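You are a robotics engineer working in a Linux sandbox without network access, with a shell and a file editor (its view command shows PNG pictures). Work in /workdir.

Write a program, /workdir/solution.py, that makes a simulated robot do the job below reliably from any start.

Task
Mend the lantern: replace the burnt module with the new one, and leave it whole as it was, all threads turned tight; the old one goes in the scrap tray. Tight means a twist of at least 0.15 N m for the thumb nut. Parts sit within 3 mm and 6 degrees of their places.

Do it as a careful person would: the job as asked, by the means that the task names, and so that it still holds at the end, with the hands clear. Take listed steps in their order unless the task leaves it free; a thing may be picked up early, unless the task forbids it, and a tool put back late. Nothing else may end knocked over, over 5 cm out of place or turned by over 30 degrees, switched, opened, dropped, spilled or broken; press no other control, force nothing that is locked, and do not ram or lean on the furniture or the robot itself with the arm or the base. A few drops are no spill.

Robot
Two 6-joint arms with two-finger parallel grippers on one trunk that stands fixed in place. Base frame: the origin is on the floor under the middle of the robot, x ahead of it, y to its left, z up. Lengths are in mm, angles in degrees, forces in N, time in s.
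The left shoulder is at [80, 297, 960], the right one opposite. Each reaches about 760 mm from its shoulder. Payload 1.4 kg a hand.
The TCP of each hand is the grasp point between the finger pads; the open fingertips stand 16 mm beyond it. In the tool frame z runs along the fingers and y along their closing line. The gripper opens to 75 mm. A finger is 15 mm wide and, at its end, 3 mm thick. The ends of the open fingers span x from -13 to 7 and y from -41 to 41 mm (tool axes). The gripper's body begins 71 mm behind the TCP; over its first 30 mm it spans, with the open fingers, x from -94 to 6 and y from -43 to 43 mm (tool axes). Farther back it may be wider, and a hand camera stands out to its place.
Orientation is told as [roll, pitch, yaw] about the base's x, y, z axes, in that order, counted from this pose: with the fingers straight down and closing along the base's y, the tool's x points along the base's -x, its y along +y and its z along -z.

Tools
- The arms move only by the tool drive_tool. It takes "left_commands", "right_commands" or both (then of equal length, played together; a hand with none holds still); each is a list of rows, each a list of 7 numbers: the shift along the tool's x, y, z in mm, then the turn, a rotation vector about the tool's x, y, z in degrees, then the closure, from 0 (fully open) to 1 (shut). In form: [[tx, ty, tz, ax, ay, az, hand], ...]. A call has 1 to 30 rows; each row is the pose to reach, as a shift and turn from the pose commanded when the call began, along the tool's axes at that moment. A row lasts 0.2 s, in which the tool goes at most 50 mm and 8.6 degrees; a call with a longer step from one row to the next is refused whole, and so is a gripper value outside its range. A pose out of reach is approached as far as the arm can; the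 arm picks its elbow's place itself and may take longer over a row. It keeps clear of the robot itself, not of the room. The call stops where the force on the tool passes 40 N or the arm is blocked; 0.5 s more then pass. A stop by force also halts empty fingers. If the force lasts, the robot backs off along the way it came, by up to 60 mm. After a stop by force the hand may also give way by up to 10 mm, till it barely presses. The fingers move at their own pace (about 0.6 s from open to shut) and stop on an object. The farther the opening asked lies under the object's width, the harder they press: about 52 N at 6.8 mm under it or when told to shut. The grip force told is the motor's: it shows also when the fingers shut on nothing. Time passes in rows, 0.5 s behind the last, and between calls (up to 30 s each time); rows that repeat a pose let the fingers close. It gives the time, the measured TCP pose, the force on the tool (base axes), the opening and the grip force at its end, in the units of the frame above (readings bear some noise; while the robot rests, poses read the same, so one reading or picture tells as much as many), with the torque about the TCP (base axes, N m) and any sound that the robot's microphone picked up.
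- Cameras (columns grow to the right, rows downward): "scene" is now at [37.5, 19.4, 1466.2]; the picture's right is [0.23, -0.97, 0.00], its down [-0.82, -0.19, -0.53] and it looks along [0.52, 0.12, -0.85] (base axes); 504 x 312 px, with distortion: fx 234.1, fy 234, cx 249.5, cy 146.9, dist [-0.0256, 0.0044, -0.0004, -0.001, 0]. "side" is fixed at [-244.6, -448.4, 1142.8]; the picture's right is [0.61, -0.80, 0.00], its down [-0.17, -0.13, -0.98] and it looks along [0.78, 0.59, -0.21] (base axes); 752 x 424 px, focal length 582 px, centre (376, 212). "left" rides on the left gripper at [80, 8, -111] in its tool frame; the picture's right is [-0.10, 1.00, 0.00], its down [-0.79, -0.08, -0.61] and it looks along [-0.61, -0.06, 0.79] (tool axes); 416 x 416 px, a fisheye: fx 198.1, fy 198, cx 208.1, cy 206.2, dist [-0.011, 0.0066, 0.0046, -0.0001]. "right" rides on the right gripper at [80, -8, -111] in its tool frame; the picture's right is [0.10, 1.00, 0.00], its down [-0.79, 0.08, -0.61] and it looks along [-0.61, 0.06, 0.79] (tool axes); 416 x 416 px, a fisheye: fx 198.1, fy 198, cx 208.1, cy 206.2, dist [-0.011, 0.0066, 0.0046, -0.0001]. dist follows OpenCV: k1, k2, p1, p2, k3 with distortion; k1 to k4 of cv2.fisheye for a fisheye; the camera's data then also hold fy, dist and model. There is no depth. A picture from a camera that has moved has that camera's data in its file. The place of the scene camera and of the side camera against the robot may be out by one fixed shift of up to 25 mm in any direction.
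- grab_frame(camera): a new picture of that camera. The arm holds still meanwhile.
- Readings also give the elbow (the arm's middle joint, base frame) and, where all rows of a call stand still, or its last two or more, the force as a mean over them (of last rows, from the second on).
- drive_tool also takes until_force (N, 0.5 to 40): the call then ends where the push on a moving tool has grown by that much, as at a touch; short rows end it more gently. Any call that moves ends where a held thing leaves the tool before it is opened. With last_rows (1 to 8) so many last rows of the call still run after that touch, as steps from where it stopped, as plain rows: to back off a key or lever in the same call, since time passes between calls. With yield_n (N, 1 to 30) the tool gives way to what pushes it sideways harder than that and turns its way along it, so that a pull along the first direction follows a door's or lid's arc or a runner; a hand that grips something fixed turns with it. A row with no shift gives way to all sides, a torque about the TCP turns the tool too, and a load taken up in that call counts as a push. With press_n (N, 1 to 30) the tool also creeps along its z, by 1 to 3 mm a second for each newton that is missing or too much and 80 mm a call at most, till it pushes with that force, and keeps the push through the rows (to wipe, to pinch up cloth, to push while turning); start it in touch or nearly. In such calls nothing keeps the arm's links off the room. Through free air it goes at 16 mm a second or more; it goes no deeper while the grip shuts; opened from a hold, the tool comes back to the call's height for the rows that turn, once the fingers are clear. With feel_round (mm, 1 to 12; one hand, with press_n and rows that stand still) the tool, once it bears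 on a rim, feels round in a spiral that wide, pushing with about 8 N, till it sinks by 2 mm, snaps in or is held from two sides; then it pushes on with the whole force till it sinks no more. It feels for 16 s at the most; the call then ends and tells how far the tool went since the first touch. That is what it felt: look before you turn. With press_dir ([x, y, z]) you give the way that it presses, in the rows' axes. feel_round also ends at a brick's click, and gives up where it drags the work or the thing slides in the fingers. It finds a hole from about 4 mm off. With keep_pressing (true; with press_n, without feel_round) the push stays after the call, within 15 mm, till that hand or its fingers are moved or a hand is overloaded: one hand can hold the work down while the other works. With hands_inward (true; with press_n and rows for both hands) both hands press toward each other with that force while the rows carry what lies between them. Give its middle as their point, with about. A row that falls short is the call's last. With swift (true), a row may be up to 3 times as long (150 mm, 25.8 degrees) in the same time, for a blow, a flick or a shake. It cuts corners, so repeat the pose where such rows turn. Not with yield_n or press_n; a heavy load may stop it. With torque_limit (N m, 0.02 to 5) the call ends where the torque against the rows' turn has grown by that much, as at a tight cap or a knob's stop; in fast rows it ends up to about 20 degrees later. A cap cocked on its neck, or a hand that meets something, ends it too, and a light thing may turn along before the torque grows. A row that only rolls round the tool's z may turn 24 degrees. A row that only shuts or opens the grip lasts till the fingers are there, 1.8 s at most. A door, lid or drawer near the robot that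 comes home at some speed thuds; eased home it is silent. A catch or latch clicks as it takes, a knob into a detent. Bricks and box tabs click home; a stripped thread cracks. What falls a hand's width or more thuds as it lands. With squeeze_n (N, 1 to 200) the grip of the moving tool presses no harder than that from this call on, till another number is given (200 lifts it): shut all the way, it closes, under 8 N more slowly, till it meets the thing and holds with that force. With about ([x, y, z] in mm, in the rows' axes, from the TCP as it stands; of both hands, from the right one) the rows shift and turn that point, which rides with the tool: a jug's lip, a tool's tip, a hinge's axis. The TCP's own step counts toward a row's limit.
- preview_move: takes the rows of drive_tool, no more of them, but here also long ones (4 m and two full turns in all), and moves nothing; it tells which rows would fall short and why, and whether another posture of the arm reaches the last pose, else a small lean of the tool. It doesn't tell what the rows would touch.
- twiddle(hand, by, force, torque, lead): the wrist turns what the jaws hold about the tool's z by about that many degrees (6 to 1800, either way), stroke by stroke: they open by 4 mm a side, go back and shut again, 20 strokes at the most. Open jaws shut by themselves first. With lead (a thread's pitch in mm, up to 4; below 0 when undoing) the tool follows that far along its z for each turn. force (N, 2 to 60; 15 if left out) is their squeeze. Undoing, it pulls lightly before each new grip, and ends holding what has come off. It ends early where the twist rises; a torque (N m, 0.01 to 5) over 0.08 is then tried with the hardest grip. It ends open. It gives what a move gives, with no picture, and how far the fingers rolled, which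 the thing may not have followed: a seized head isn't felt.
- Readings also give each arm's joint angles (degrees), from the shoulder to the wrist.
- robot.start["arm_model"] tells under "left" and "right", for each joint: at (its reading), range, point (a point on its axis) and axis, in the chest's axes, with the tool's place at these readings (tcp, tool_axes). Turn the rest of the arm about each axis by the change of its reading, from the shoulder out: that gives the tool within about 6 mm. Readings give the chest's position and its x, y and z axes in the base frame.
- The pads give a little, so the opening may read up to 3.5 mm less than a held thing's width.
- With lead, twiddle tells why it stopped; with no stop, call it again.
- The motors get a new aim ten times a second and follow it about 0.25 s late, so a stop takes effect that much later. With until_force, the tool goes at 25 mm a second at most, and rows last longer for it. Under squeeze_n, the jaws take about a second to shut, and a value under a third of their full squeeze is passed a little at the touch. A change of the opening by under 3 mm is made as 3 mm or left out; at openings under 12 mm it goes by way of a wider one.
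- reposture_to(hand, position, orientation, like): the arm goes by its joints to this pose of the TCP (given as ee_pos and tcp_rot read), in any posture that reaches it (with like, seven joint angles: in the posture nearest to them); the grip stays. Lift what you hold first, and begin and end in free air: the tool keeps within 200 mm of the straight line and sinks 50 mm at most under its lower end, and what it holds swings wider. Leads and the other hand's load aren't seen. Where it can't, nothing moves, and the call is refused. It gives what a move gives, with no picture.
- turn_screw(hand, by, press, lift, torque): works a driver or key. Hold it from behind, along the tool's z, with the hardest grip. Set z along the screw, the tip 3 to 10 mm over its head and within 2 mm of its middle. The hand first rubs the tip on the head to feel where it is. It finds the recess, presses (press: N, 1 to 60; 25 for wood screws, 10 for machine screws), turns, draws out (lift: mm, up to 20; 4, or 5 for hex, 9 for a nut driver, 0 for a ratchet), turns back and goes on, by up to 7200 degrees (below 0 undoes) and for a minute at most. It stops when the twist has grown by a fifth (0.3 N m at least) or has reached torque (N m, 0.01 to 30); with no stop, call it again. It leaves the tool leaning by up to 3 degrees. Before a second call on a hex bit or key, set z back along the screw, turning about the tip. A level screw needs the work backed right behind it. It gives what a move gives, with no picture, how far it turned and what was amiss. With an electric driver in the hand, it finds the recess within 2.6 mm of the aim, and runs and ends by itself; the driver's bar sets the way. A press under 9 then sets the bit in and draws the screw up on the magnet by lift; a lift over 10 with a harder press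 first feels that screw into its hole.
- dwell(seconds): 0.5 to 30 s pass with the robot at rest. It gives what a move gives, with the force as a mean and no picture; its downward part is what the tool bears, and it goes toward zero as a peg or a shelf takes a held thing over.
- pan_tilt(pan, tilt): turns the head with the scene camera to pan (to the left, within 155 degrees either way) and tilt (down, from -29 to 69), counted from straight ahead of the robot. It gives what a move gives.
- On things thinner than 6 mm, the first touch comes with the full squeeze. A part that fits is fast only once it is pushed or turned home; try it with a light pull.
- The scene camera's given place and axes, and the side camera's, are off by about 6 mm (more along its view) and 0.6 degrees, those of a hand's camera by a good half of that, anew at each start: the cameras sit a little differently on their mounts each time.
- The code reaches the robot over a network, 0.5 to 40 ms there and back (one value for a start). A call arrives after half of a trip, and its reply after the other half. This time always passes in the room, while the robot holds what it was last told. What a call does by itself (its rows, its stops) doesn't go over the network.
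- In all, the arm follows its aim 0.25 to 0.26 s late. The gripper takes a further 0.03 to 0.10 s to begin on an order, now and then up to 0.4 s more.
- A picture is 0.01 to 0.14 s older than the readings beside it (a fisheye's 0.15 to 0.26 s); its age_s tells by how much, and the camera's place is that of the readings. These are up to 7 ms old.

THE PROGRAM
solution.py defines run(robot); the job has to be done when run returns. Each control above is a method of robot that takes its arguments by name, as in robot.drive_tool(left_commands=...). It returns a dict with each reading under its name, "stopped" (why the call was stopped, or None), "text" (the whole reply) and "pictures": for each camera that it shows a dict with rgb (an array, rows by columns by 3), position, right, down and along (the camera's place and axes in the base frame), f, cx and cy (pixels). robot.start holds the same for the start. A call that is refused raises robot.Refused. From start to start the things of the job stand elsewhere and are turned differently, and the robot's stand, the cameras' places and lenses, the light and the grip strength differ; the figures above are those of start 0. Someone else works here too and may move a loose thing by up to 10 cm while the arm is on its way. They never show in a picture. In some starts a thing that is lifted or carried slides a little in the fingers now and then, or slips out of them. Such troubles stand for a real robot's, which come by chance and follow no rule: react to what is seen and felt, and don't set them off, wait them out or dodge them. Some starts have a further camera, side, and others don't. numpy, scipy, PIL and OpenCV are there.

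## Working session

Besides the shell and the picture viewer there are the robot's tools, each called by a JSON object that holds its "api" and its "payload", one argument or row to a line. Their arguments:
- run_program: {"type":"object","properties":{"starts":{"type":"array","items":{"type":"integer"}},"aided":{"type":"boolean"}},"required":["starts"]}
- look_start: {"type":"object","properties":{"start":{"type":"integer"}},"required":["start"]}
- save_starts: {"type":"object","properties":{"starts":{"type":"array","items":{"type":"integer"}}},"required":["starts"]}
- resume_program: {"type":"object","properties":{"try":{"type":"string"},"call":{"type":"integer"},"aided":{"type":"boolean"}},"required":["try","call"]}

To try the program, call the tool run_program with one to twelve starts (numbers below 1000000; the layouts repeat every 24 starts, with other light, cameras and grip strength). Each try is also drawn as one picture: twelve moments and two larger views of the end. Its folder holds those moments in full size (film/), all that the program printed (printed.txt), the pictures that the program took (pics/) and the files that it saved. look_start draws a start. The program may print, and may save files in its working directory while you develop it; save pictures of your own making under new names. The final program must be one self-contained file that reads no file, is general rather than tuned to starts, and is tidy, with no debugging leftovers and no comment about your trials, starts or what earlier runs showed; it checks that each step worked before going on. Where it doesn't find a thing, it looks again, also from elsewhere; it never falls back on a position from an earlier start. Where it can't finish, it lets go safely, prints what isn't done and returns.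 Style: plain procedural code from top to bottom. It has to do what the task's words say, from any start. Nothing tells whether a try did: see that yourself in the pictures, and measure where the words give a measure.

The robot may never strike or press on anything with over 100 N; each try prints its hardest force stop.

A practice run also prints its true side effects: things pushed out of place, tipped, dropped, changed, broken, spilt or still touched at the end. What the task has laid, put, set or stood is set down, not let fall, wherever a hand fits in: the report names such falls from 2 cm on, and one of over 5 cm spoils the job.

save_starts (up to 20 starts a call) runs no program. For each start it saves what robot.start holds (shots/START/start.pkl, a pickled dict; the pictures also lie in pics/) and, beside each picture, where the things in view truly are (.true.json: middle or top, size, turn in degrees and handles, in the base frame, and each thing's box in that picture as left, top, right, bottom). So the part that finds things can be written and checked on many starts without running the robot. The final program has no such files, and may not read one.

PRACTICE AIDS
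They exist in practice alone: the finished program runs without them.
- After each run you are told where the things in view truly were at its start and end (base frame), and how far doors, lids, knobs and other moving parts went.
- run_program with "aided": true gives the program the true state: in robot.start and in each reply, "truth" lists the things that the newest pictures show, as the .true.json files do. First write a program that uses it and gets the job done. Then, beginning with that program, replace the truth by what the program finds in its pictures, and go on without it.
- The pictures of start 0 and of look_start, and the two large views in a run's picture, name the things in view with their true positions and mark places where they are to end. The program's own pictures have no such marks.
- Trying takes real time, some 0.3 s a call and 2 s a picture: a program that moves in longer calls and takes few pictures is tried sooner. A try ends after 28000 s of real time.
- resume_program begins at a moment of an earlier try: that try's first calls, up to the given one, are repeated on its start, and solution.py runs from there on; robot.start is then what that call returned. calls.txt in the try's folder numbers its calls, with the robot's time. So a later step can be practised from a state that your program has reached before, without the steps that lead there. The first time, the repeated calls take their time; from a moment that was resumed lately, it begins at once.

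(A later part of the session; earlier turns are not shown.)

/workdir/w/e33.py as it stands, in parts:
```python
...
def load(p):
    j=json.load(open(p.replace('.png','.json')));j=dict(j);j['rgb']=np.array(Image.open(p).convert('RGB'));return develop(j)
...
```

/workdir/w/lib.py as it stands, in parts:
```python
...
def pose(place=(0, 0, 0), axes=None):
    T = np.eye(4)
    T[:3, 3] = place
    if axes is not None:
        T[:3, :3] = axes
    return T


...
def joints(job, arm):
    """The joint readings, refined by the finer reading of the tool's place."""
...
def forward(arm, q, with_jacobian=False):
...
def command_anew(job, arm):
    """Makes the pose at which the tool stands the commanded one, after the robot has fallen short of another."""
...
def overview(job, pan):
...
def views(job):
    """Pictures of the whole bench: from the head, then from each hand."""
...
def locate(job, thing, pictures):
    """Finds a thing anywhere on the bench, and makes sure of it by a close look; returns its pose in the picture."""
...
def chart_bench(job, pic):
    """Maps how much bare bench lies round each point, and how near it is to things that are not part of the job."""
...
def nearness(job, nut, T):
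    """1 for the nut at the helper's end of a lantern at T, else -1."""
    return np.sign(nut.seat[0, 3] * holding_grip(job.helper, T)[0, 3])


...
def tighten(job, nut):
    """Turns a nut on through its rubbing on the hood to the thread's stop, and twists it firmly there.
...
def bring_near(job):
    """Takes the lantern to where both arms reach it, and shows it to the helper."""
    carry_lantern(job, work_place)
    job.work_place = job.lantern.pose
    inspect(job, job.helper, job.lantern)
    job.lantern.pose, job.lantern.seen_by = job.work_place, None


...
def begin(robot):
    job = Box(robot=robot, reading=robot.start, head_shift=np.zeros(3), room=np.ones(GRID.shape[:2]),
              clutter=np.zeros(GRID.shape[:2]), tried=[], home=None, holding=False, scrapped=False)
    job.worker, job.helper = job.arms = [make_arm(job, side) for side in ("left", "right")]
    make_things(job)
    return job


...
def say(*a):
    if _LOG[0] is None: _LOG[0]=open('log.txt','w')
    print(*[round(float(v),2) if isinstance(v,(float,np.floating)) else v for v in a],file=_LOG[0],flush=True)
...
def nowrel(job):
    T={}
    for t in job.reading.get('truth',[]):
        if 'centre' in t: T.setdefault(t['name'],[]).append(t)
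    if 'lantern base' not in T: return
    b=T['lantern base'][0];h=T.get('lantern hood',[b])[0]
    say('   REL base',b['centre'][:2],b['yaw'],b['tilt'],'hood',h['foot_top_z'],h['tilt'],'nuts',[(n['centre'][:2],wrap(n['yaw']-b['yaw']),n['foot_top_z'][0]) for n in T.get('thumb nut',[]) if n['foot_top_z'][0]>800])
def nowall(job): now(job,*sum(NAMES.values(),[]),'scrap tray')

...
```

```bash
cd /workdir; cat src/e_plan.py; cat w/full.py; cat w/dev.py
```

```text
# ---------------------------------------------------------------- keeping clear

def foot_points(thing):
    """Points round a thing's foot and along its middle."""
    a, b, _ = thing.size
    along = [(x, y, 0) for x in np.linspace(b - a, a - b, 3) for y in (-b, 0, b)]
    return np.vstack([prism([(0, a, b, 0.8 * b)])[::3], along])


def hand_points(width, load=None):
    """Points on the outside of the hand and its load, in the tool's frame."""
    side = np.vstack([FINGER_HULL + [0, width / 2, 0], HAND_HULL])
    return np.vstack([side, side * [1, -1, 1]] + ([put(load.held, foot_points(load))] if load else []))


def standing(job, skip=()):
    return [thing for thing in job.things if thing.pose is not None and thing.held is None and not thing.fitted
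            and not any(thing is other for other in skip)]


def beside(thing, points):
    """How far points lie outside a thing, seen from above."""
    a, b, _ = thing.size
    corner = b if thing.round else 20
    beyond = np.abs(put(inv(thing.pose), points)[..., :2]) - [a - corner, b - corner]
    return np.linalg.norm(np.maximum(beyond, 0), axis=-1) - corner


def on_map(chart, points):
    cells = np.clip(np.round((points[..., :2] - GRID[0, 0]) / CELL), 0, np.array(chart.shape) - 1).astype(int)
    return chart[cells[..., 0], cells[..., 1]]


def clearance(job, points, skip=()):
    """How near sets of points come to the things on the bench and to the plate that bears the arms."""
    gap = np.maximum(CLUTTER_RANGE - on_map(job.clutter, points), points[..., 2] - BENCH - CLUTTER_HEIGHT)
    gap = np.minimum(gap, np.maximum(points[..., 0] - PLATE_FRONT, points[..., 2] - PLATE_TOP))
    for thing in standing(job, skip):
        gap = np.minimum(gap, np.maximum(beside(thing, points), points[..., 2] - BENCH - thing.size[2]))
    return gap.min(-1)


def travel(job, arm, goal, width=None):
    """Takes the hand to a pose, no higher over the things on the way than it has to be."""
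    start = true_pose(job, arm)
    path = [start] + line(arm, start, goal, 16)
    hull = hand_points(max(opening(job, arm), width or 0), arm.load)
    points, own = np.array([put(T, hull) for T in path]), np.array([T[2, 3] for T in path])
    need = np.zeros(len(path))
    for thing in standing(job):
        under = (BENCH + thing.size[2] + 10 - points[..., 2]) * (beside(thing, points) < 22)
        need = np.maximum(need, (under.max(1) > 0) * (own + under.max(1)))
    need = np.max([np.r_[need[1:], 0], need, np.r_[0, need[:-1]]], 0)
    level = np.maximum(own, np.minimum(np.maximum.accumulate(need), np.maximum.accumulate(need[::-1])[::-1]))
    poses = [raised(T, lift) for T, lift in zip(path, level - own)]
    last = poses[0]
    rows = [last] * 2 if level[0] > own[0] + 2 else []
    for T, after in zip(poses[1:], poses[2:] + [None]):
        gap = None if after is None else inv(last) @ after
        if gap is None or np.linalg.norm(gap[:3, 3]) > 40 or np.linalg.norm(turn_of(gap[:3, :3])) > 8.4:
            rows.append(T)
            last = T
    rows += ([last] * 2 + line(arm, last, goal, 20) if level[-1] > own[-1] + 2 else []) + [goal]
    whole = follow(job, arm, rows, width)
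    check_load(job, arm)
    if not whole:
        raise Trouble("the arm was stopped on its way")


def holds(job, arm):
    return abs(opening(job, arm) - arm.load.across) < 3.5


def check_load(job, arm):
    if arm.load and not holds(job, arm):
        raise Trouble(f"the {arm.load.name} slipped out of the fingers")


def rest(job, arm):
    """Draws an arm back to its side, out of the work and out of the head's view."""
    way = 50 * np.sign(arm.points[0, 1])
    if not arm.resting:
        travel(job, arm, tool_pose(round_shoulder(arm, way, 240, 1020), way))
    arm.resting = True


def other_arm(job, arm):
    return job.arms[arm is job.arms[0]]


# ---------------------------------------------------------------- choosing grips and places

def grip_on(part, yaw=0.0, lean=0.0):
    """The tool's pose in a part's frame. A flat part is taken with the fingertips, so the tool leans about these."""
    to_tips = pose([0, 0, 0 if part.round and part.size[2] > part.grip else -12])
    return to_tips @ tool_pose([0, 0, part.grip], yaw, lean) @ to_tips


def within_reach(arm, T, headway=HEADWAY):
    return reaches(arm, T) and reaches(arm, raised(T, headway))


def shortfall(gap, wanted):
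    return np.maximum(wanted - gap, 0)


def fitting_grips(part, lean):
    """The grips with which a part can go into the lantern."""
    return [grip_on(part, yaw, lean) for yaw in range(0, 360, part.step)]


def all_grips(part, lean):
    if part.round:
        return [grip_on(part, yaw, lean) for yaw in range(0, 360, ANY_TURN)]
    return [pose([shift, 0, 0]) @ grip for shift in (0, 25, -25) for grip in fitting_grips(part, lean)]


def failures_at(job, T):
    """How often a grip at this pose of the tool has come to nothing."""
    return sum(apart(T, other) < 10 and np.linalg.norm(turn_of((inv(T) @ other)[:3, :3])) < 8 for other in job.tried)


def best_grip(job, arm, part, T, grips, room):
    """Of the grips on a part at T that leave the hand this much room, the clearest and straightest; or None."""
    tools, hand = [T @ grip for grip in grips], np.vstack([hand_points(part.wide), SIGHT_LINE])
    gaps = np.minimum(clearance(job, np.array([put(tool, hand) for tool in tools]), [part]),
                      put(tools[0], HAND_HULL)[:, 2].min() - BENCH)
    rolls = np.array([abs(roll_of(arm, tool)) for tool in tools])
    for i in np.argsort(rolls + 8 * shortfall(gaps, 25) + [apart(T, tool) for tool in tools]):
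        if gaps[i] > room and rolls[i] < 112 and failures_at(job, tools[i]) < 2 and within_reach(arm, tools[i]):
            return grips[i]
    return None


def roomy_cells(job, arm, near, far, room):
    cells = GRID[::5, ::5].reshape(-1, 2)
    radius = radius_of(arm, cells)
    return cells[(radius > near) & (radius < far) & (on_map(job.room, cells) > room)]


def gap_on_way(job, part, cells):
    """How near a part's middle comes to the other things on its way from the lantern to each of some places."""
    start = job.lantern.pose[:2, 3]
    ways = start + np.linspace(0.2, 1, 9)[:, None, None] * (cells - start)
    points = np.dstack([ways, np.zeros(ways.shape[:2])])
    return np.min([beside(thing, points) for thing in standing(job, [part, job.lantern])], (0, 1))


def free_place(job, arm, part, grip, taker, lean):
    """A free place for a part held by this grip, where the taker gets hold of it again at this lean; or None."""
    hand, options = put(grip, hand_points(part.wide)), []
    cells = roomy_cells(job, arm, 235, 640, part.size[1] + 15)
    for roll in (0, 35, -35, 70, -70):
        places = [upright(*cell, BENCH, outward(arm, cell) + roll - tool_yaw(grip)) for cell in cells]
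        feet, hands = (np.array([put(T, points) for T in places]) for points in (foot_points(part), hand))
        gap, clear, room = clearance(job, feet, [part]), clearance(job, hands, [part]), on_map(job.room, feet).min(1)
        cost = (np.linalg.norm(cells - job.lantern.pose[:2, 3], axis=1) + 0.4 * abs(roll)
                + 4 * shortfall(gap, 50) + 8 * shortfall(clear, 30) + 6 * shortfall(room, 45)
                + shortfall(400, radius_of(arm, cells)) + shortfall(400, radius_of(taker, cells))
                + part.size[0] / 30 * shortfall(gap_on_way(job, part, cells), part.size[0] + 15))
        least = np.min([gap, clear, room], 0)
        options += [((least[i] < 12, cost[i]), T) for i, T in enumerate(places) if least[i] > 5]
    for _, T in sorted(options, key=lambda option: option[0]):
        again = tool_pose(T[:3, 3] + [0, 0, part.grip], outward(taker, T[:3, 3]), lean)
        if (within_reach(arm, T @ grip, 80) and within_reach(taker, again, 80)
                and best_grip(job, taker, part, T, fitting_grips(part, lean), 4) is not None):
            return T
    return None


def tray_place(job, arm, grip):
    """A place in the scrap tray that the arm reaches with this grip, or None."""
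    way, radius = outward(arm, job.tray.pose[:3, 3]), radius_of(arm, job.tray.pose[:3, 3])
    for short in (0, 12):
        T = upright(*round_shoulder(arm, way, radius - short, BENCH + TRAY_FLOOR), way - tool_yaw(grip))
        if within_reach(arm, T @ grip):
            return T
    return None


def holding_grip(arm, T):
    """The grip on the nearer end of the hood, in the frame of a lantern at T."""
    end = np.sign(put(inv(T), arm.points[0])[0])
    return tool_pose([35 * end, 0, 110], 90 + 90 * end, HOLDING_LEAN)


def holding_path(arm, T):
    """The tool's poses on its way to hold a lantern at T."""
    grip = holding_grip(arm, T)
    return [T @ pose([out * np.sign(grip[0, 3]), 0, up]) @ grip for out, up in ((55, 75), (50, 8), (0, 0))]


def can_hold(job, T, room=20):
    path = holding_path(job.helper, T)
    hands = np.array([put(step, hand_points(FULL_OPENING)) for step in path])
    return clearance(job, hands, [job.lantern]).min() > room and reaches(job.helper, path[-1], 15 + room)


def carrying_grip(job, start, goal):
    """The arm and the grip with which the lantern can go from one pose to another, or None."""
    for lean in (0, 10, -10, 20, -20, 30, 40):
        for arm in (job.worker, job.helper):
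            for grip in (grip_on(job.lantern, yaw, lean) for yaw in (0, 180)):
                if all(abs(roll_of(arm, T @ grip)) < 114 and within_reach(arm, T @ grip) for T in (start, goal)):
                    return arm, grip
    return None


def next_stop(job, goal):
    """Where the lantern goes next: to its goal if one grip takes it there, else round on the spot."""
    start = job.lantern.pose
    for T in (goal, *(start @ upright(0, 0, 0, turned) for turned in (90, -90, 180))):
        if carrying_grip(job, start, T) and carrying_grip(job, T, goal):
            return T
    raise Trouble("the lantern is out of reach")


def work_place(job):
    """Shares out the arms, and finds a pose for the lantern at which one works freely and the other can hold it."""
    for arm in sorted(job.arms, key=lambda arm: -len(roomy_cells(job, arm, 240, 440, 40))):
        job.worker, job.helper = arm, other_arm(job, arm)
        cells = roomy_cells(job, arm, 280, 390, 70)
        gaps = np.min([beside(thing, np.c_[cells, 0 * cells[:, 0]]) for thing in standing(job, [job.lantern])], 0)
        cost = (0.25 * np.linalg.norm(cells - job.lantern.pose[:2, 3], axis=1) + np.abs(radius_of(arm, cells) - 335)
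                + 2 * shortfall(on_map(job.room, cells), 100) + 2 * shortfall(gaps, 135)
                + shortfall(580, radius_of(job.helper, cells)))
        for i in np.argsort(cost):
            for slant in (90, 80, 100, 72, 108) if gaps[i] > 90 else ():
                turned = wrap(outward(arm, cells[i]) + slant - yaw_of(job.lantern.pose), 180)
                T = upright(*cells[i], BENCH, yaw_of(job.lantern.pose) + turned)
                if can_hold(job, T) and carrying_grip(job, job.lantern.pose, T):
                    return T
    raise Trouble("there is no place to work on the lantern")


# ---------------------------------------------------------------- surveying the bench

def overview(job, pan):
    for arm in job.arms:
        rest(job, arm)
    job.reading = job.robot.pan_tilt(pan=pan, tilt=57)
    reply = job.robot.grab_frame(camera="scene")
    count_call()  #dbg
    pic = develop(reply["pictures"]["scene"])
    pic.place = pose(job.head_shift) @ pic.place
    keep(job, None, reply, pic)  #dbg
    return pic


def views(job):
    """Pictures of the whole bench: from the head, then from each hand."""
    for pan in (5, 35, -25):
        yield overview(job, pan)
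    for arm in job.arms:
        rest(job, other_arm(job, arm))
        for way in np.array([25, -15, -55]) * np.sign(arm.points[0, 1]):
            travel(job, arm, tool_pose(round_shoulder(arm, way, 370, 960), way))
            yield look(job, arm)


def inspect(job, arm, thing):
    """Looks at a thing from close by and at a slant; False if it is nowhere near where it was thought to be."""
    rest(job, other_arm(job, arm))
    way, radius = outward(arm, thing.pose[:3, 3]), radius_of(arm, thing.pose[:3, 3])
    for lean, short in ((0, 0), (15, 15), (30, 30), (40, 60), (40, 120), (40, 180), (45, 240)):
        for height in (thing.size[2] + 70, 205):
            back = max(short, 0.6 * (height - thing.size[2] - 70))
            T = tool_pose(round_shoulder(arm, way, max(radius - back, 240), BENCH + height), way, lean)
            if reaches(arm, T) and clearance(job, put(T, hand_points(FULL_OPENING))) > 10:
                travel(job, arm, T, FULL_OPENING)
                return spot(job, arm, thing, 25)
    return False


def nearer_arm(job, thing):
    return min(job.arms, key=lambda arm: radius_of(arm, thing.pose[:3, 3]))


def locate(job, thing, pictures):
    """Finds a thing anywhere on the bench, and makes sure of it by a close look; returns its pose in the picture."""
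    last = thing.pose
    for pic in pictures:
        for T in candidates(job, pic, thing, np.array([500, 50]), 400):
            turned = 0 if last is None else 180 * round(wrap(yaw_of(last) - yaw_of(T)) / 180)
            thing.pose, thing.lost = T @ upright(0, 0, 0, turned), last is not None
            if inspect(job, nearer_arm(job, thing), thing):
                thing.lost = False
                return T
            thing.pose = last
    raise Trouble(f"the {thing.name} was not found")


def chart_bench(job, pic):
    """Maps how much bare bench lies round each point, and how near it is to things that are not part of the job."""
    bare = pic.green
    for thing in standing(job):
        a, b, height = thing.size
        hull = prism([(z, a, b, 0.6 * b) for z in (0, height)])
        bare = np.maximum(bare, paint(pic, outline(pic, inv(pic.place) @ thing.pose, hull)[1], 3))
    bare = cv2.medianBlur((plan_view(pic, bare) > 0.5).astype(np.uint8), 3)
    bare[[0, -1]], bare[:, [0, -1]] = 0, 0
    job.room = CELL * cv2.distanceTransform(bare, cv2.DIST_L2, 5)
    harmless = bare | (np.cumsum(bare, 0) == 0)
    job.clutter = shortfall(CELL * cv2.distanceTransform(harmless, cv2.DIST_L2, 5), CLUTTER_RANGE)


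def cross_check(job, pic):
    """Lines the head's picture up with the things' places; one that is still far out takes its place from there."""
    shown = [(thing, (thing.pose - T)[:3, 3]) for thing in standing(job)
             for T in candidates(job, pic, thing, thing.pose[:2, 3], 100)[:1]]
    say('  CROSS', [(thing.name, gap[:2].round(), thing.pose[:2, 3].round()) for thing, gap in shown])  #dbg
    if len(shown) > 2:
        shift = np.median([gap for _, gap in shown], 0)
        job.head_shift, pic.place = job.head_shift + shift, pose(shift) @ pic.place
        for thing, gap in shown:
            if np.linalg.norm(gap - shift) > 10 + thing.size[0] / 5:
                thing.pose, thing.seen_by = pose(shift - gap) @ thing.pose, None
    say('  CROSSED', [(thing.name, thing.pose[:2, 3].round()) for thing in standing(job)])  #dbg


def survey(job):
    """Finds the lantern, the tray and the new module, and the free part of the bench."""
    for arm in job.arms:
        place = true_pose(job, arm)[:3, 3]
        way = outward(arm, place)
        move(job, arm, tool_pose(round_shoulder(arm, way, min(radius_of(arm, place), 370), max(place[2], 950)), way))
    pic = overview(job, 5)
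    seen_at = locate(job, job.lantern, chain([pic], views(job)))
    if apart(job.lantern.pose, seen_at) < 50:
        job.head_shift = (job.lantern.pose - seen_at)[:3, 3]
        pic.place = pose(job.head_shift) @ pic.place
    for thing in (job.tray, job.module):
        locate(job, thing, chain([pic], views(job)))
    pic = overview(job, 5)
    cross_check(job, pic)
    chart_bench(job, pic)


import traceback
_persist=persist;_ST=[0];_begin=begin;_run=run;_J=[None]
def troubled(job,e):
    say("TROUBLE",repr(e),[(f.name,f.lineno) for f in traceback.extract_tb(e.__traceback__)][1:]);nowall(job)
def persist(job,step,*a):
    _ST[0]+=1
    if _ST[0]<=SKIP: return
    if _ST[0]>UNTIL: raise KeyboardInterrupt
    say('STEP',_ST[0],step.__name__,[getattr(x,'name',getattr(x,'__name__','')) for x in a],'t',job.reading.get('t'))
    _persist(job,step,*a);nowall(job);save_state(job,'s%d'%_ST[0])
def begin(robot):
    if RESUME:
        job=load_state(robot,RESUME,'s%d'%SKIP);_LOG[1]=CALL;job.reading=dict(job.reading,**{k:v for k,v in robot.start.items() if k!='pictures'})
    else: job=_begin(robot)
    _J[0]=job;return job
def run(robot):
    try: _run(robot);say('FAIL' if left_undone(_J[0]) else 'DONE',_J[0].reading['t'],left_undone(_J[0]))
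    except KeyboardInterrupt: say('UNTIL')
    except Exception as e: say("CRASH",repr(e),[(f.name,f.lineno) for f in traceback.extract_tb(e.__traceback__)][4:]);print('CRASH step',_ST[0],repr(e)[:150])
# development helpers, appended to the library for experiments
import pickle, time, os
np.set_printoptions(precision=2,suppress=True,linewidth=190)
_LOG=[None,0,0]
def say(*a):
    if _LOG[0] is None: _LOG[0]=open('log.txt','w')
    print(*[round(float(v),2) if isinstance(v,(float,np.floating)) else v for v in a],file=_LOG[0],flush=True)
def trace(job,arm,rows):
    r=job.reading;h=arm.side;_LOG[1]+=1
    extra=[l for l in r['text'].split('\n') if not l.startswith(('left_','right_','t:','chest','head','left joints','right joints'))]
    T=true_pose(job,arm)
    say('  .',_LOG[1],'t',r['t'],len(rows),h[0],T[:3,3].round(1),round(tool_yaw(T),1),'F',r[h+'_ft_force'],r[h+'_wrist_torque'],'o',r[h+'_opening'],r[h+'_grasp_force'],extra or '')
def keep(job,arm,reply,pic):
    _LOG[1]+=1;_LOG[2]=_LOG[1];job.truth=reply.get('truth',[])
    os.makedirs('k',exist_ok=True);pic.n=_LOG[1]
    pickle.dump(dict(raw=list(reply['pictures'].values())[0],truth=job.truth,reading=_pack(job.reading,{}),arm=arm and vars(_pack(arm,{})),things={t.name+str(i):(t.pose,t.held,t.fitted) for i,t in enumerate(job.things)},place=pic.place,tool=getattr(pic,'tool',None),width=getattr(pic,'width',None)),open('k/%03d.pkl'%_LOG[1],'wb'))
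def truth(job,*names):
    for t in job.truth:
        if t['name'] in names and 'centre' in t: say('      TRUE',t['name'],t['centre'],t['yaw'],t['tilt'],t['foot_top_z'])
def _pack(o,memo):
    import types
    if isinstance(o,Box) or isinstance(o,types.SimpleNamespace):
        if id(o) not in memo:
            memo[id(o)]=n=types.SimpleNamespace() if isinstance(o,Box) else Box()
            vars(n).update({k:_pack(v,memo) for k,v in vars(o).items() if k!='robot'})
        return memo[id(o)]
    return [_pack(v,memo) for v in o] if isinstance(o,list) else {k:v for k,v in o.items() if k!='pictures'} if isinstance(o,dict) else o
def save_state(job,name='state'):
    pickle.dump(vars(_pack(job,{})),open('%s.pkl'%name,'wb'));say('STATE',name,'after call',_LOG[1])
def load_state(robot,run,name='state'):
    import types
    job=_pack(types.SimpleNamespace(**pickle.load(open(f'/workdir/runs/{run}/{name}.pkl','rb'))),{});job.robot=robot;return job
def now(job,*names):
    job.truth=job.reading.get('truth',[])
    say('      NOW',*['%s %s %s t%s f%s;'%(t['name'][-6:],','.join(str(int(v)) for v in t['centre']),int(t['yaw']),t['tilt'],int(t['foot_top_z'][0])) for t in job.truth if t['name'] in names and 'centre' in t])
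def load_pic_state(robot,run,n):
    d=pickle.load(open(f'/workdir/runs/{run}/k/%03d.pkl'%n,'rb'));_LOG[1]=n
    return Box(robot=robot,reading=d['reading'],arm=Box(**d['arm']))
def seen(job,arm,thing,pic,fit,start):
    if job is not None: say('  SEE',getattr(pic,'n',0),getattr(thing,'name',''),'rms',fit.rms,'sup',int(fit.support),'/',fit.count,'dq',fit.x[:6],'dW',fit.x[6:],'->',(start@upright(fit.x[6],fit.x[7],0,fit.x[8]))[:2,3].round(1),round(yaw_of(start)+fit.x[8],1))
def seen_held(job,arm,part,pic,fit):
    if job is not None:
        H=arm.mount@fit.T;say('  HELD',getattr(pic,'n',0),part.name,'rms',fit.rms,'sup',int(fit.support),'/',fit.count,'dx',fit.x,'at',H[:3,3].round(1),'tilt',round(180-tilt_of(H),1))
NAMES={'new module':['new module'],'burnt module':['burnt module'],'hood':['lantern hood'],'globe':['lantern globe'],'reflector':['cone reflector'],'thumb nut':['thumb nut'],'lantern':['lantern base']}
def count_call(): _LOG[1]+=1
def nowrel(job):
    T={}
    for t in job.reading.get('truth',[]):
        if 'centre' in t: T.setdefault(t['name'],[]).append(t)
    if 'lantern base' not in T: return
    b=T['lantern base'][0];h=T.get('lantern hood',[b])[0]
    say('   REL base',b['centre'][:2],b['yaw'],b['tilt'],'hood',h['foot_top_z'],h['tilt'],'nuts',[(n['centre'][:2],wrap(n['yaw']-b['yaw']),n['foot_top_z'][0]) for n in T.get('thumb nut',[]) if n['foot_top_z'][0]>800])
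def nowall(job): now(job,*sum(NAMES.values(),[]),'scrap tray')

def crashed(job,e):
    import traceback
    if not isinstance(e,(Trouble,job.robot.Refused)): say("CRASH",repr(e),[(f.name,f.lineno) for f in traceback.extract_tb(e.__traceback__)][1:])

def tilt_of(T):
    return float(np.degrees(np.arccos(np.clip(T[2, 2], -1, 1))))
```

```bash
cd /workdir; ls runs | tail -30; ls runs/065_start285; cat runs/065_start285/printed.txt; cat w/lg.sh; cat w/e37.py
```

```text
058_start240
058_start241
058_start242
058_start243
058_start244
058_start245
058_start246
058_start247
058_start253
058_start257
058_start260
058_start263
059_start245
060_start263
061_start263
062_start263
063_start263
064_start263
065_start276
065_start277
065_start278
065_start279
065_start280
065_start281
065_start282
065_start283
065_start284
065_start285
065_start286
065_start287
calls.txt
film
film.png
pics
printed.txt
solution.py
Trouble: the hood slipped out of the fingers.
The lantern is mended.
#!/bin/bash
# lg.sh run [grep -v pattern] : compact log
grep -v "${2:-^$}" /workdir/runs/$1/log.txt | sed 's/\[ */[/g; s/  */ /g; s/, /,/g; s/np.float64//g' | cut -c1-${3:-150}
import sys,glob,pickle,numpy as np,re
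np.set_printoptions(precision=1,suppress=True,linewidth=200)
for d in sorted(sum([glob.glob('runs/%s_start*'%r) for r in sys.argv[1:]],[])):
    S=sorted(glob.glob(d+'/s*.pkl'),key=lambda p:int(re.findall(r's(\d+)\.pkl',p)[0]) if re.findall(r's(\d+)\.pkl',p) else 0)
    if len(S)<15: continue
    J=[pickle.load(open(p,'rb')) for p in S]
    print(d[5:],J[-1]['worker'].side[0],'j0',np.array([j['worker'].offset[0] for j in J])[[1,2,3,7,11,13,-1]],'all at 2',J[1]['worker'].offset,'end',J[-1]['worker'].offset)
```

```bash
cd /workdir; cat src/c_cam.py
```

```text
# ---------------------------------------------------------------- pictures

def camera_place(raw):
    return pose(raw["position"], squared(np.column_stack([raw["right"], raw["down"], raw["along"]])))


def develop(raw):
    """A picture with its lens, and maps that tell how far each pixel is of a colour."""
    rgb = cv2.GaussianBlur(raw["rgb"].astype(np.float32), (0, 0), 0.6)
    pic = Box(rgb=rgb, raw=raw["rgb"], focal=np.array([raw["f"], raw.get("fy", raw["f"])]), centre=np.array([raw["cx"], raw["cy"]]),
              lens=np.array(raw.get("dist", np.zeros(5))), fisheye=raw.get("model") == "fisheye",
              place=camera_place(raw))
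    r, g, b = np.moveaxis(rgb, 2, 0)
    total = r + g + b + 12
    pic.green = ramp((g - r) / total, 0.04, 0.10)
    warm = ramp((r - g) / total, 0.07, 0.15) * ramp(total, 90, 130)
    pic.orange = warm * ramp((g - b) / total, 0.03, 0.08)
    pic.red = ramp((r - g) / total, 0.15, 0.25) * ramp((g - b) / total, 0.08, 0.04)
    pic.level = np.median(g[pic.green > 0.9]) if (pic.green > 0.9).any() else 130.0
    pic.dark = ramp(np.maximum(r, g) / pic.level, 0.85, 0.65) * (1 - pic.green) * (1 - warm)
    pic.coloured = np.maximum(pic.green, warm)
    pic.grey = (1 - pic.coloured) * (1 - pic.dark)
    pic.not_grey = 1 - pic.grey
    pic.pale = ramp(rgb.min(2) / pic.level, 0.58, 1.3)
    pic.yellow = (np.minimum(r, g) - b) / total
    lines = cv2.morphologyEx(rgb.min(2) / pic.level, cv2.MORPH_TOPHAT, np.ones((7, 7), np.uint8))
    pic.glass = cv2.dilate(ramp(lines, 0.06, 0.25), np.ones((3, 3), np.uint8))
    pic.hidden = np.zeros_like(total)
    pic.not_pale, pic.not_orange, pic.not_green = 1 - pic.pale, 1 - pic.orange, 1 - pic.green
    return pic


def project(pic, points):
    """Pixels of points in the camera's frame."""
    x, y, z, k = points[..., 0], points[..., 1], points[..., 2], pic.lens
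    if pic.fisheye:
        radius = np.hypot(x, y) + 1e-9
        angle = np.arctan2(radius, z)
        s = angle * angle
        scale = angle * (1 + s * (k[0] + s * (k[1] + s * (k[2] + s * k[3])))) / radius
        u, v = x * scale, y * scale
    else:
        x, y = x / np.maximum(z, 1), y / np.maximum(z, 1)
        s = np.minimum(x * x + y * y, 4)
        scale = 1 + s * (k[0] + s * (k[1] + s * k[4]))
        u = x * scale + 2 * k[2] * x * y + k[3] * (s + 2 * x * x)
        v = y * scale + k[2] * (s + 2 * y * y) + 2 * k[3] * x * y
    return np.stack([u, v], -1) * pic.focal + pic.centre


def sample(image, pixels):
    grid = np.atleast_2d(pixels).astype(np.float32)
    grid = grid[None] if grid.ndim == 2 else grid
    values = cv2.remap(image, grid[..., 0], grid[..., 1], cv2.INTER_LINEAR, borderMode=cv2.BORDER_CONSTANT)
    return values[0] if np.ndim(pixels) < 3 else values


def paint(pic, pixels, grow=0):
    mask = np.zeros(pic.rgb.shape[:2], np.uint8)
    polygon = [np.round(np.clip(pixels, -2000, 2000) * 8).astype(np.int32)]
    cv2.fillPoly(mask, polygon, 1, shift=3)
    if grow:
        cv2.polylines(mask, polygon, True, 1, 2 * grow, shift=3)
    return mask.astype(np.float32)


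def outline(pic, T, solid):
    """Points along the silhouette of a convex solid, their pixels and their outward normals."""
    points = put(T, solid)
    ahead = points.mean(0) / np.linalg.norm(points.mean(0))
    across = np.cross([0, 1, 0], ahead)
    across /= np.linalg.norm(across)
    flat = np.column_stack([points @ across, points @ np.cross(ahead, across)]) / np.maximum(points @ ahead, 1)[:, None]
    hull = cv2.convexHull((flat * 1000).astype(np.float32), returnPoints=False)[:, 0]
    hull = np.r_[hull, hull[0]]
    length = np.r_[0, np.cumsum(np.linalg.norm(np.diff(project(pic, points[hull]), axis=0), axis=1) + 1e-6)]
    marks = np.linspace(0, length[-1], int(np.clip(length[-1] / 2.5, 24, 300)), endpoint=False)
    rim = np.column_stack([np.interp(marks, length, solid[hull, i]) for i in range(3)])
    pixels = project(pic, put(T, rim))
    return rim, pixels, normals_of(np.roll(pixels, -1, 0) - np.roll(pixels, 1, 0))


def normals_of(tangents):
    return np.column_stack([tangents[:, 1], -tangents[:, 0]]) / (np.linalg.norm(tangents, axis=1)[:, None] + 1e-9)


def find_edges(pic, pixels, normals, inside, outside, reach):
    """Along each normal, the place where the one colour gives way to the other, and its trust."""
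    along = np.arange(-reach - 3, reach + 3.01, 0.5)
    grid = pixels[:, None] + along[None, :, None] * normals[:, None]
    colour, count = sample(pic.rgb, grid), len(along) - 12
    match = sample(inside, grid)[:, 1:1 + count] * sample(outside, grid)[:, 11:11 + count]
    slope = np.linalg.norm(colour[:, 8:8 + count] - colour[:, 4:4 + count], axis=2)
    best = (match * slope / (1 + (along[6:-6] / (reach + 1)) ** 2)).argmax(1)
    each = np.arange(len(pixels))
    window = colour[each[:, None], best[:, None] + np.arange(13)]
    beyond = window[:, 10:].mean(1)
    contrast = window[:, :3].mean(1) - beyond
    share = np.einsum("ijk,ik->ij", window - beyond[:, None], contrast) / ((contrast ** 2).sum(1)[:, None] + 1e-6)
    fine = 0.5 * (share[:, 3:10].sum(1) - 3.5)
    trust = match[each, best] * ramp(np.linalg.norm(contrast, axis=1), 8, 22) * (np.abs(fine) < 1.2)
    return pixels + (along[6 + best] + fine)[:, None] * normals, trust


def find_ridges(pic, pixels, normals, reach):
    """Along each normal, the middle of a thin pale line, and its trust."""
    along = np.arange(-reach - 4, reach + 4.01, 0.5)
    shade = sample(pic.rgb.min(2) / pic.level, pixels[:, None] + along[None, :, None] * normals[:, None])
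    core = (shade[:, 6:-10] + shade[:, 8:-8] + shade[:, 10:-6]) / 3
    height = core - np.maximum(shade[:, :-16], shade[:, 16:])
    best = (height / (1 + (along[8:-8] / (reach + 1)) ** 2)).argmax(1)
    each = np.arange(len(pixels))
    window = shade[each[:, None], best[:, None] + np.arange(17)]
    window = np.maximum(window - window[:, 8:9] + 0.6 * np.abs(height[each, best])[:, None], 0)[:, 2:-2]
    fine = 0.5 * (window @ np.arange(-6, 7)) / (window.sum(1) + 1e-6)
    return pixels + (along[8 + best] + fine)[:, None] * normals, ramp(height[each, best], 0.06, 0.2)


def fit_edges(pic, place_of, measure, spread, reaches):
    """Fits the numbers x so that the model at place_of(x) lies on the picture's edges.

    measure(T, reach) gives model points, edge pixels, normals and trust; spread is the covariance of x before the fit.
    """
    x, prior = np.zeros(len(spread)), np.linalg.inv(spread)
    for reach in reaches:
        points, edges, normals, trust = measure(place_of(x), reach)

        def misses(values):
            return ((project(pic, put(place_of(values), points)) - edges) * normals).sum(1)

        slopes = np.column_stack([(misses(x + step) - misses(x - step)) / 0.02 for step in 0.01 * np.eye(len(x))])
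        for width in (reach, reach / 3, reach / 4):
            miss = misses(x)
            weight = 2 * trust / (1 + (miss / width) ** 2)
            normal = slopes.T @ (slopes * weight[:, None]) + prior
            x = x - np.linalg.solve(normal, slopes.T @ (weight * miss) + prior @ x)
    support = float((trust * (np.abs(misses(x)) < 0.8)).sum())
    return Box(x=x, T=place_of(x), support=support, count=len(miss), rms=float(np.sqrt((weight * misses(x) ** 2).sum() / (weight.sum() + 1e-9))), spread=np.linalg.inv(normal))  #dbg
    return Box(x=x, T=place_of(x), support=support, spread=np.linalg.inv(normal))


def solid_edges(pic, T, faces, reach):
    """Edges of solids given as (points, colour inside, colour outside), the nearer ones last."""
    cover, found = pic.hidden, []
    for solid, inside, outside in reversed(faces):
        rim, pixels, normals = outline(pic, T, solid)
        shown = sample(cover, pixels) < 0.5
        if inside == "glass":
            edges, trust = find_ridges(pic, pixels, normals, reach)
        else:
            edges, trust = find_edges(pic, pixels, normals, getattr(pic, inside), getattr(pic, outside), reach)
            cover = np.maximum(cover, paint(pic, pixels, 2))
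        found.append((rim, edges, normals, trust * shown))
    return [np.concatenate(column) for column in zip(*found)]


def finger_edge(width):
    """Points along both fingers' outlines in the tool's frame, and the way the outline runs there."""
    counts = [10, 8, 4, 2, 2, 10, 14, 5]
    points = np.vstack([a + np.outer((np.arange(n) + 0.5) / n, b - a) for a, b, n in zip(FINGER, FINGER[1:], counts)])
    ways = np.repeat(np.diff(FINGER, axis=0), counts, 0)
    points, mirror = points + [0, width / 2, 0], np.array([1, -1, 1])
    return np.vstack([points, points * mirror]), np.vstack([ways, -ways * mirror])


def finger_mask(pic, arm, width):
    """Where the gripper hides the room in its own camera."""
    seen = inv(arm.mount)
    mask = paint(pic, project(pic, put(seen, GRIPPER_EDGE)), 2)
    for side in (1, -1):
        rim = np.vstack([[-70, 0, -50], FINGER, [5, 30, -70], [5, 0, -75]]) + [0, width / 2, 0]
        mask = np.maximum(mask, paint(pic, project(pic, put(seen, rim * [1, side, 1])), 2))
    return mask


def look(job, arm):
    """A picture from the hand's camera, with the tool's pose as far as it is known."""
    reply = job.robot.grab_frame(camera=arm.side)
    pic = develop(reply["pictures"][arm.side])
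    pic.tool, pic.width = true_pose(job, arm), opening(job, arm)
    if pic.width > 70 and arm.mounted < 85:
        fit = fit_mount(arm, pic)
        say('  MOUNT', arm.side, fit.x, fit.support, fit.rms)  #dbg
        if fit.support > max(arm.mounted, 50):
            arm.mount, arm.mounted = inv(fit.T), fit.support
    pic.place = pic.tool @ arm.mount
    pic.hidden = finger_mask(pic, arm, pic.width)
    keep(job, arm, reply, pic)  #dbg
    return pic


def fit_mount(arm, pic):
    """Finds how the camera sits on the hand from the outline of the open fingers."""
    points, ways = finger_edge(pic.width)
    nominal = arm.mount[:3, :3]
    place = np.array([80, 8 if arm.side == "left" else -8, -111.3])

    def measure(T, reach):
        pixels = project(pic, put(T, points))
        normals = normals_of(project(pic, put(T, points + 0.01 * ways)) - pixels)
        edges, trust = find_edges(pic, pixels, normals, pic.dark, pic.coloured, reach)
        return points, edges, normals, trust

    return fit_edges(pic, lambda x: inv(pose(place + x[:3], turn(x[3:]) @ nominal)), measure,
                     np.diag([4, 4, 4, 0.3, 0.3, 0.3]) ** 2, (14, 9, 6, 4, 3, 2))
```

```bash
cd /workdir; wc -l runs/065_start285/calls.txt; tail -150 runs/065_start285/calls.txt | cut -c1-200; ls runs/065_start285/pics | tail -8; ls runs/065_start285/film
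```

```text
637 runs/065_start285/calls.txt
488 782.3 s drive_tool
489 783.4 s drive_tool
490 784.5 s drive_tool
491 785.6 s drive_tool
492 786.8 s drive_tool
493 787.9 s drive_tool
494 789.0 s drive_tool
495 791.1 s drive_tool
496 791.1 s grab_frame
497 792.5 s drive_tool
498 793.6 s drive_tool
499 794.8 s drive_tool
500 795.9 s drive_tool
501 797.0 s drive_tool
502 798.1 s drive_tool
503 799.3 s drive_tool
504 800.4 s drive_tool
505 801.5 s drive_tool
506 802.6 s drive_tool
507 803.8 s drive_tool
508 804.9 s drive_tool
509 806.0 s drive_tool
510 807.1 s drive_tool
511 808.2 s drive_tool
512 809.4 s drive_tool
513 810.5 s drive_tool
514 811.6 s drive_tool
515 812.7 s drive_tool
516 813.9 s drive_tool
517 816.0 s drive_tool
518 816.0 s grab_frame
519 817.4 s drive_tool
520 818.5 s drive_tool
521 819.6 s drive_tool
522 821.0 s drive_tool
523 822.3 s drive_tool
524 823.6 s drive_tool
525 825.3 s drive_tool
526 831.9 s drive_tool
527 832.6 s drive_tool
528 834.5 s drive_tool
529 834.5 s grab_frame
530 836.5 s drive_tool
531 836.5 s grab_frame
532 838.8 s drive_tool
533 838.8 s grab_frame
534 840.1 s drive_tool
535 841.5 s drive_tool
536 842.8 s drive_tool
537 848.6 s drive_tool
538 849.9 s drive_tool
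539 851.2 s drive_tool
540 852.5 s drive_tool
541 853.8 s drive_tool
542 853.8 s grab_frame
543 857.6 s drive_tool
544 864.2 s drive_tool
545 865.1 s drive_tool
546 865.1 s grab_frame
547 866.3 s drive_tool
548 866.3 s grab_frame
549 867.9 s drive_tool
550 869.7 s drive_tool
551 871.6 s drive_tool
552 871.7 s grab_frame
553 873.6 s drive_tool
554 873.7 s grab_frame
555 875.6 s drive_tool
556 875.6 s grab_frame
557 876.8 s drive_tool
558 878.0 s drive_tool
559 879.1 s drive_tool
560 880.2 s drive_tool
561 881.5 s drive_tool
562 882.8 s drive_tool
563 884.2 s drive_tool
564 885.5 s drive_tool
565 886.8 s drive_tool
566 889.0 s drive_tool
567 889.0 s grab_frame
568 890.3 s drive_tool
569 891.9 s drive_tool
570 893.2 s drive_tool
571 894.5 s drive_tool
572 895.8 s drive_tool
573 897.1 s drive_tool
574 899.2 s drive_tool
575 899.2 s grab_frame
576 900.6 s drive_tool
577 902.2 s drive_tool
578 903.5 s drive_tool
579 904.8 s drive_tool
580 906.1 s drive_tool
581 907.5 s drive_tool
582 909.6 s drive_tool
583 909.6 s grab_frame
584 911.0 s drive_tool
585 912.5 s drive_tool
586 913.8 s drive_tool
587 915.1 s drive_tool
588 916.5 s drive_tool
589 917.6 s drive_tool
590 918.7 s drive_tool
591 919.8 s drive_tool
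592 922.0 s drive_tool
593 922.0 s grab_frame
594 923.3 s drive_tool
595 924.5 s drive_tool
596 925.6 s drive_tool
597 926.9 s drive_tool
598 928.2 s drive_tool
599 929.5 s drive_tool
600 931.3 s drive_tool
601 937.8 s drive_tool
602 938.5 s drive_tool
603 940.8 s drive_tool
604 940.8 s grab_frame
605 942.8 s drive_tool
606 942.8 s grab_frame
607 945.0 s drive_tool
608 945.0 s grab_frame
609 946.4 s drive_tool
610 947.8 s drive_tool
611 949.1 s drive_tool
612 952.4 s drive_tool
613 953.9 s drive_tool
614 955.2 s drive_tool
615 956.6 s drive_tool
616 957.9 s drive_tool
617 957.9 s grab_frame
618 959.8 s drive_tool
619 959.8 s grab_frame
620 961.8 s drive_tool
621 961.8 s grab_frame
622 964.0 s drive_tool
623 964.0 s grab_frame
624 966.0 s drive_tool
625 966.0 s grab_frame
626 967.4 s drive_tool
627 968.7 s drive_tool
628 970.0 s drive_tool
629 972.8 s drive_tool
630 974.3 s drive_tool
631 975.6 s drive_tool
632 977.1 s drive_tool
633 978.5 s drive_tool
634 978.5 s grab_frame
635 979.6 s drive_tool
636 980.6 s drive_tool
637 986.3 s drive_tool
673_left.json
673_left.png
675_left.json
675_left.png
677_left.json
677_left.png
686_left.json
686_left.png
00_0s.png
01_45s.png
02_82s.png
03_113s.png
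04_163s.png
05_232s.png
06_324s.png
07_453s.png
08_622s.png
09_731s.png
10_858s.png
11_986s.png
```

```bash
cd /workdir; ls shots | head -60 | tr '\n' ' '; cat w/mkx.sh; cat w/ehead.py | head -40; cat w/e_tw2.py | head -60
```

```text
0 1 10 11 12 13 14 15 16 17 18 19 2 20 21 22 23 3 4 5 6 7 8 9 #!/bin/bash
# mkx.sh script run step : builds an experiment that resumes a dev run
cd /workdir; cat src/0_head.py src/[a-y]_*.py w/dev.py > w/lib.py; CALL=$(grep "^STATE s$3 " runs/$2/log.txt | awk '{print $NF}'); (cat w/lib.py; echo "RESUME,SKIP,CALL='$2',$3,$CALL"; cat w/$1) > solution.py; python3 -m py_compile solution.py; echo $CALL; sync
def old_state(robot,run,name,n):
    old=load_state(robot,run,name);_LOG[1]=n
    job=Box(robot=robot,reading=old.reading);make_things(job);arm=job.arm=old.arm;arm.load=arm.watched=None;arm.mounted=90
    job.lantern.pose=old.L.pose;job.clutter=np.zeros(GRID.shape[:2],np.float32)
    return job,arm
def from_truth(job,shift=(-5,-1.5)):
    job.truth=job.robot.start['truth'] if 'truth' in job.robot.start else []
    say([(t['name'],t.get('centre')) for t in job.truth])
def take(job,arm,part,yaw,lean=0):
    grip=inv(part.pose)@tool_pose(part.pose[:3,3]+[0,0,part.grip],yaw,lean);over=part.size[2]+24-part.grip
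    travel(job,arm,raised(part.pose@grip,over+40),part.wide)
    assert sight(job,arm,part)
    assert reach_for(job,arm,part,grip,over)
    if part is job.module:
        for k in range(2):
            pic=look(job,arm);d=stripe_turn(pic,inv(pic.place)@part.pose);say('stripe',d);part.pose=part.pose@upright(0,0,0,d)
    assert close_on(job,arm,part,part.pose);say('held',part.held[:3,3])
    rise(job,arm,20,8);assert sight_held(job,arm,look(job,arm),1)
def stroke(job,arm,N,z0,z1,a,b,width,wait,step=20,rest=1,**k):
    n=int(abs(b-a)/step)+1
    path=[tool_pose([*N[:2],BENCH+z0],a)]*wait+[tool_pose([*N[:2],BENCH+z0+(z1-z0)*i/n],a+(b-a)*i/n) for i in range(1,n+1)]
    return follow(job,arm,path+path[-1:]*rest,width,swift=step>8,**k)
def nowrel(job):
    T={}
    for t in job.reading['truth']:
        if 'centre' in t: T.setdefault(t['name'],[]).append(t)
    b=T['lantern base'][0];h=T.get('lantern hood',[b])[0]
    say('   REL base',b['centre'][:2],b['yaw'],b['tilt'],'hood',h['foot_top_z'],h['tilt'],'nuts',[(n['centre'][:2],wrap(n['yaw']-b['yaw']),n['foot_top_z'][0]) for n in T.get('thumb nut',[]) if n['foot_top_z'][0]>800])
def nut_height(job,arm,pic,nut):
    T0=inv(true_pose(job,arm)@arm.mount)@job.lantern.pose@nut.seat
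    f=fit_edges(pic,lambda x:T0@pose(x),lambda T,r:solid_edges(pic,T,NUT,r),np.diag([.1,.1,3])**2,(6,4,2.5));say('   NUT z',f.x,f.support);return f.x[2]
exec(open('/workdir/w/e_tw.py').read().split('def run')[0])
_part=part_hands
def part_hands(job,nut):
    arm=job.worker;r=roll_of(arm,true_pose(job,arm))
    say('ENDED',ang(job,nut))
    low,high=job.lh
    swing_back(job,nut,high);sweep(job,nut,high,high-45,5,0.8)
    _part(job,nut)
_steady=steady
def steady(job,nut):
    job.lh=_steady(job,nut);return job.lh
def run(robot):
    job=load_state(robot,RESUME,'s%d'%SKIP);_LOG[1]=CALL;job.reading=dict(job.reading,**{k:v for k,v in robot.start.items() if k!='pictures'})
    for nut in sorted(job.nuts,key=lambda nut:nearness(job,nut,job.lantern.pose)):
        say('STEP tighten',job.reading['t']);tighten(job,nut)
    say('STEP end',job.reading['t'])
```

{"api": "save_starts", "payload": {
  "starts": [285,281]
}}

```text
shots/285: start.pkl, pics/000_scene.true.json, pics/000_right.true.json, pics/000_left.true.json, pics/000_side.true.json
shots/281: start.pkl, pics/000_scene.true.json, pics/000_right.true.json, pics/000_left.true.json, pics/000_side.true.json
```

```bash
cd /workdir; cat > w/e40.py <<'EOF'
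def run(robot):
    now_=robot.start
    first=pickle.load(open('/workdir/shots/%d/start.pkl'%START,'rb'))
    class R: pass
    r=R();r.start=first
    job=begin(r);job.robot=robot;job.reading=dict(first,**{k:v for k,v in now_.items() if k!='pictures'})
    for arm in job.arms: arm.command=forward(arm,joints(job,arm));command_anew(job,arm)
    job.module.fitted=True
    pic=overview(job,5);nowall(job);say([t for t in job.truth if t['name'] in('thumb nut','lantern base')])
    seen_at=locate(job,job.lantern,chain([pic],views(job)))
    job.head_shift=(job.lantern.pose-seen_at)[:3,3];pic.place=pose(job.head_shift)@pic.place
    locate(job,job.tray,chain([pic],views(job)))
    pic=overview(job,5);chart_bench(job,pic)
    bring_near(job)
    for nut in sorted(job.nuts,key=lambda nut:nearness(job,nut,job.lantern.pose)):
        say('STEP tighten',job.reading['t']);nowrel(job);tighten(job,nut)
    nowrel(job)
EOF
cat src/0_head.py src/[a-y]_*.py w/dev.py > w/lib.py; (cat w/lib.py; echo "START=285"; cat w/e40.py) > solution.py; python3 -m py_compile solution.py; sync
```

```text
(no output)
```

{"api": "resume_program", "payload": {
  "try": "065_start285",
  "call": 637,
  "aided": true
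}}

```text
start 285: the program ran to its end; ended at 1148 s after 96 calls; force stops 0; side effects: none; picture: runs/067_start285/film.png
truly, at the start (base frame, mm): lantern base middle [483.0, -52.0, 804.0], turned -25.0 degrees; new module middle [345.0, 85.0, 760.0], turned 165.0 degrees; cone reflector middle [483.0, -52.0, 811.0], turned -25.0 degrees; lantern globe middle [483.0, -52.0, 818.0], turned -25.0 degrees; lantern hood middle [483.0, -52.0, 860.0], turned -25.0 degrees; thumb nut middle [440.0, -32.0, 863.0], turned -25.0 degrees; thumb nut middle [526.0, -72.0, 863.0], turned -25.0 degrees; burnt module middle [483.0, -52.0, 812.0], turned -25.0 degrees; scrap tray top [515.0, -220.0, 744.0], turned -90.0 degrees; scrap tray middle [515.0, -220.0, 753.0], turned -90.0 degrees
truly, at the end (base frame, mm): lantern base middle [331.0, 123.0, 804.0], turned -124.0 degrees; new module middle [331.0, 123.0, 812.0], turned 56.0 degrees; cone reflector middle [331.0, 123.0, 811.0], turned -123.0 degrees; lantern globe middle [331.0, 123.0, 818.0], turned -124.0 degrees; lantern hood middle [331.0, 123.0, 860.0], turned -124.0 degrees; thumb nut middle [357.0, 162.0, 863.0], turned -118.0 degrees; thumb nut middle [305.0, 84.0, 864.0], turned 13.0 degrees; burnt module middle [513.0, -216.0, 764.0], turned -172.0 degrees; scrap tray top [515.0, -220.0, 744.0], turned -90.0 degrees; wide reflector middle [425.0, 460.0, 751.0], turned -90.0 degrees; round lens middle [335.0, 470.0, 745.0], turned -90.0 degrees; torch bezel middle [515.0, 440.0, 750.0], turned -90.0 degrees; leaflet middle [701.0, -40.0, 873.0], turned -88.0 degrees; torch head middle [495.0, 540.0, 761.0], turned -90.0 degrees; scrap tray middle [515.0, -220.0, 753.0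], turned -90.0 degrees
```

```bash
cd /workdir; cp w/final_v4.py solution.py; cat runs/067_start285/printed.txt; w/lg.sh 067_start285 '^$' 260 | grep "REL\|TW\|STEP\|NOW\|thumb"
```

```text
 NOW n base 476,-48,804 -23 t0 f740; module 476,-49,812 157 t0 f792; lector 476,-49,811 -22 t0 f803; globe 476,-48,818 -23 t0 f786; n hood 476,-48,860 -23 t0 f844; mb nut 433,-30,863 -16 t0 f856; mb nut 519,-67,864 114 t0 f856; module 513,-216,764 -172 t0 f744
[{'name': 'lantern base','centre': [476.0,-48.0,804.0],'size': [124.0,72.0,128.0],'yaw': -23.0,'tilt': 0,'foot_top_z': [740.0,868.0]},{'name': 'thumb nut','centre': [433.0,-30.0,863.0],'size': [24.0,24.0,15.0],'yaw': -16.0,'tilt': 0,'foot_top_z': [856.0,871.0]
STEP tighten 1040.6
 REL base [335.0,121.0] 60.0 0 hood [844.0,875.0] 0 nuts [([311.0,81.0],7.0,856.0),([359.0,162.0],137.0,856.0)]
TW 0.76
 REL base [336.0,121.0] 58.0 0 hood [843.0,876.0] 1 nuts [([312.0,81.0],7.0,855.0),([362.0,160.0],137.0,856.0)]
STEP tighten 1086.9
 REL base [336.0,121.0] 59.0 0 hood [844.0,875.0] 0 nuts [([311.0,81.0],7.0,856.0),([360.0,161.0],136.0,856.0)]
TW 0.78
 REL base [332.0,123.0] -125.0 0 hood [843.0,876.0] 0 nuts [([359.0,161.0],7.0,856.0),([305.0,84.0],138.0,856.0)]
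 REL base [331.0,123.0] -124.0 0 hood [844.0,875.0] 0 nuts [([357.0,162.0],6.0,856.0),([305.0,84.0],137.0,856.0)]
```

```bash
cd /workdir; ls runs | cut -d_ -f1 | sort | uniq -c | tail -25 | tr '\n' ' '; python3 w/e37.py 05[0-7] 06[0-4] 2>&1 | tail -30
```

```text
      1 042      12 043       4 044       1 045      12 046      10 047      12 048      12 049       1 050       1 051       1 052       1 053      12 054      12 055       1 056       8 057      12 058       1 059       1 060       1 061       1 062       1 063       1 064      12 065       1 067 
```

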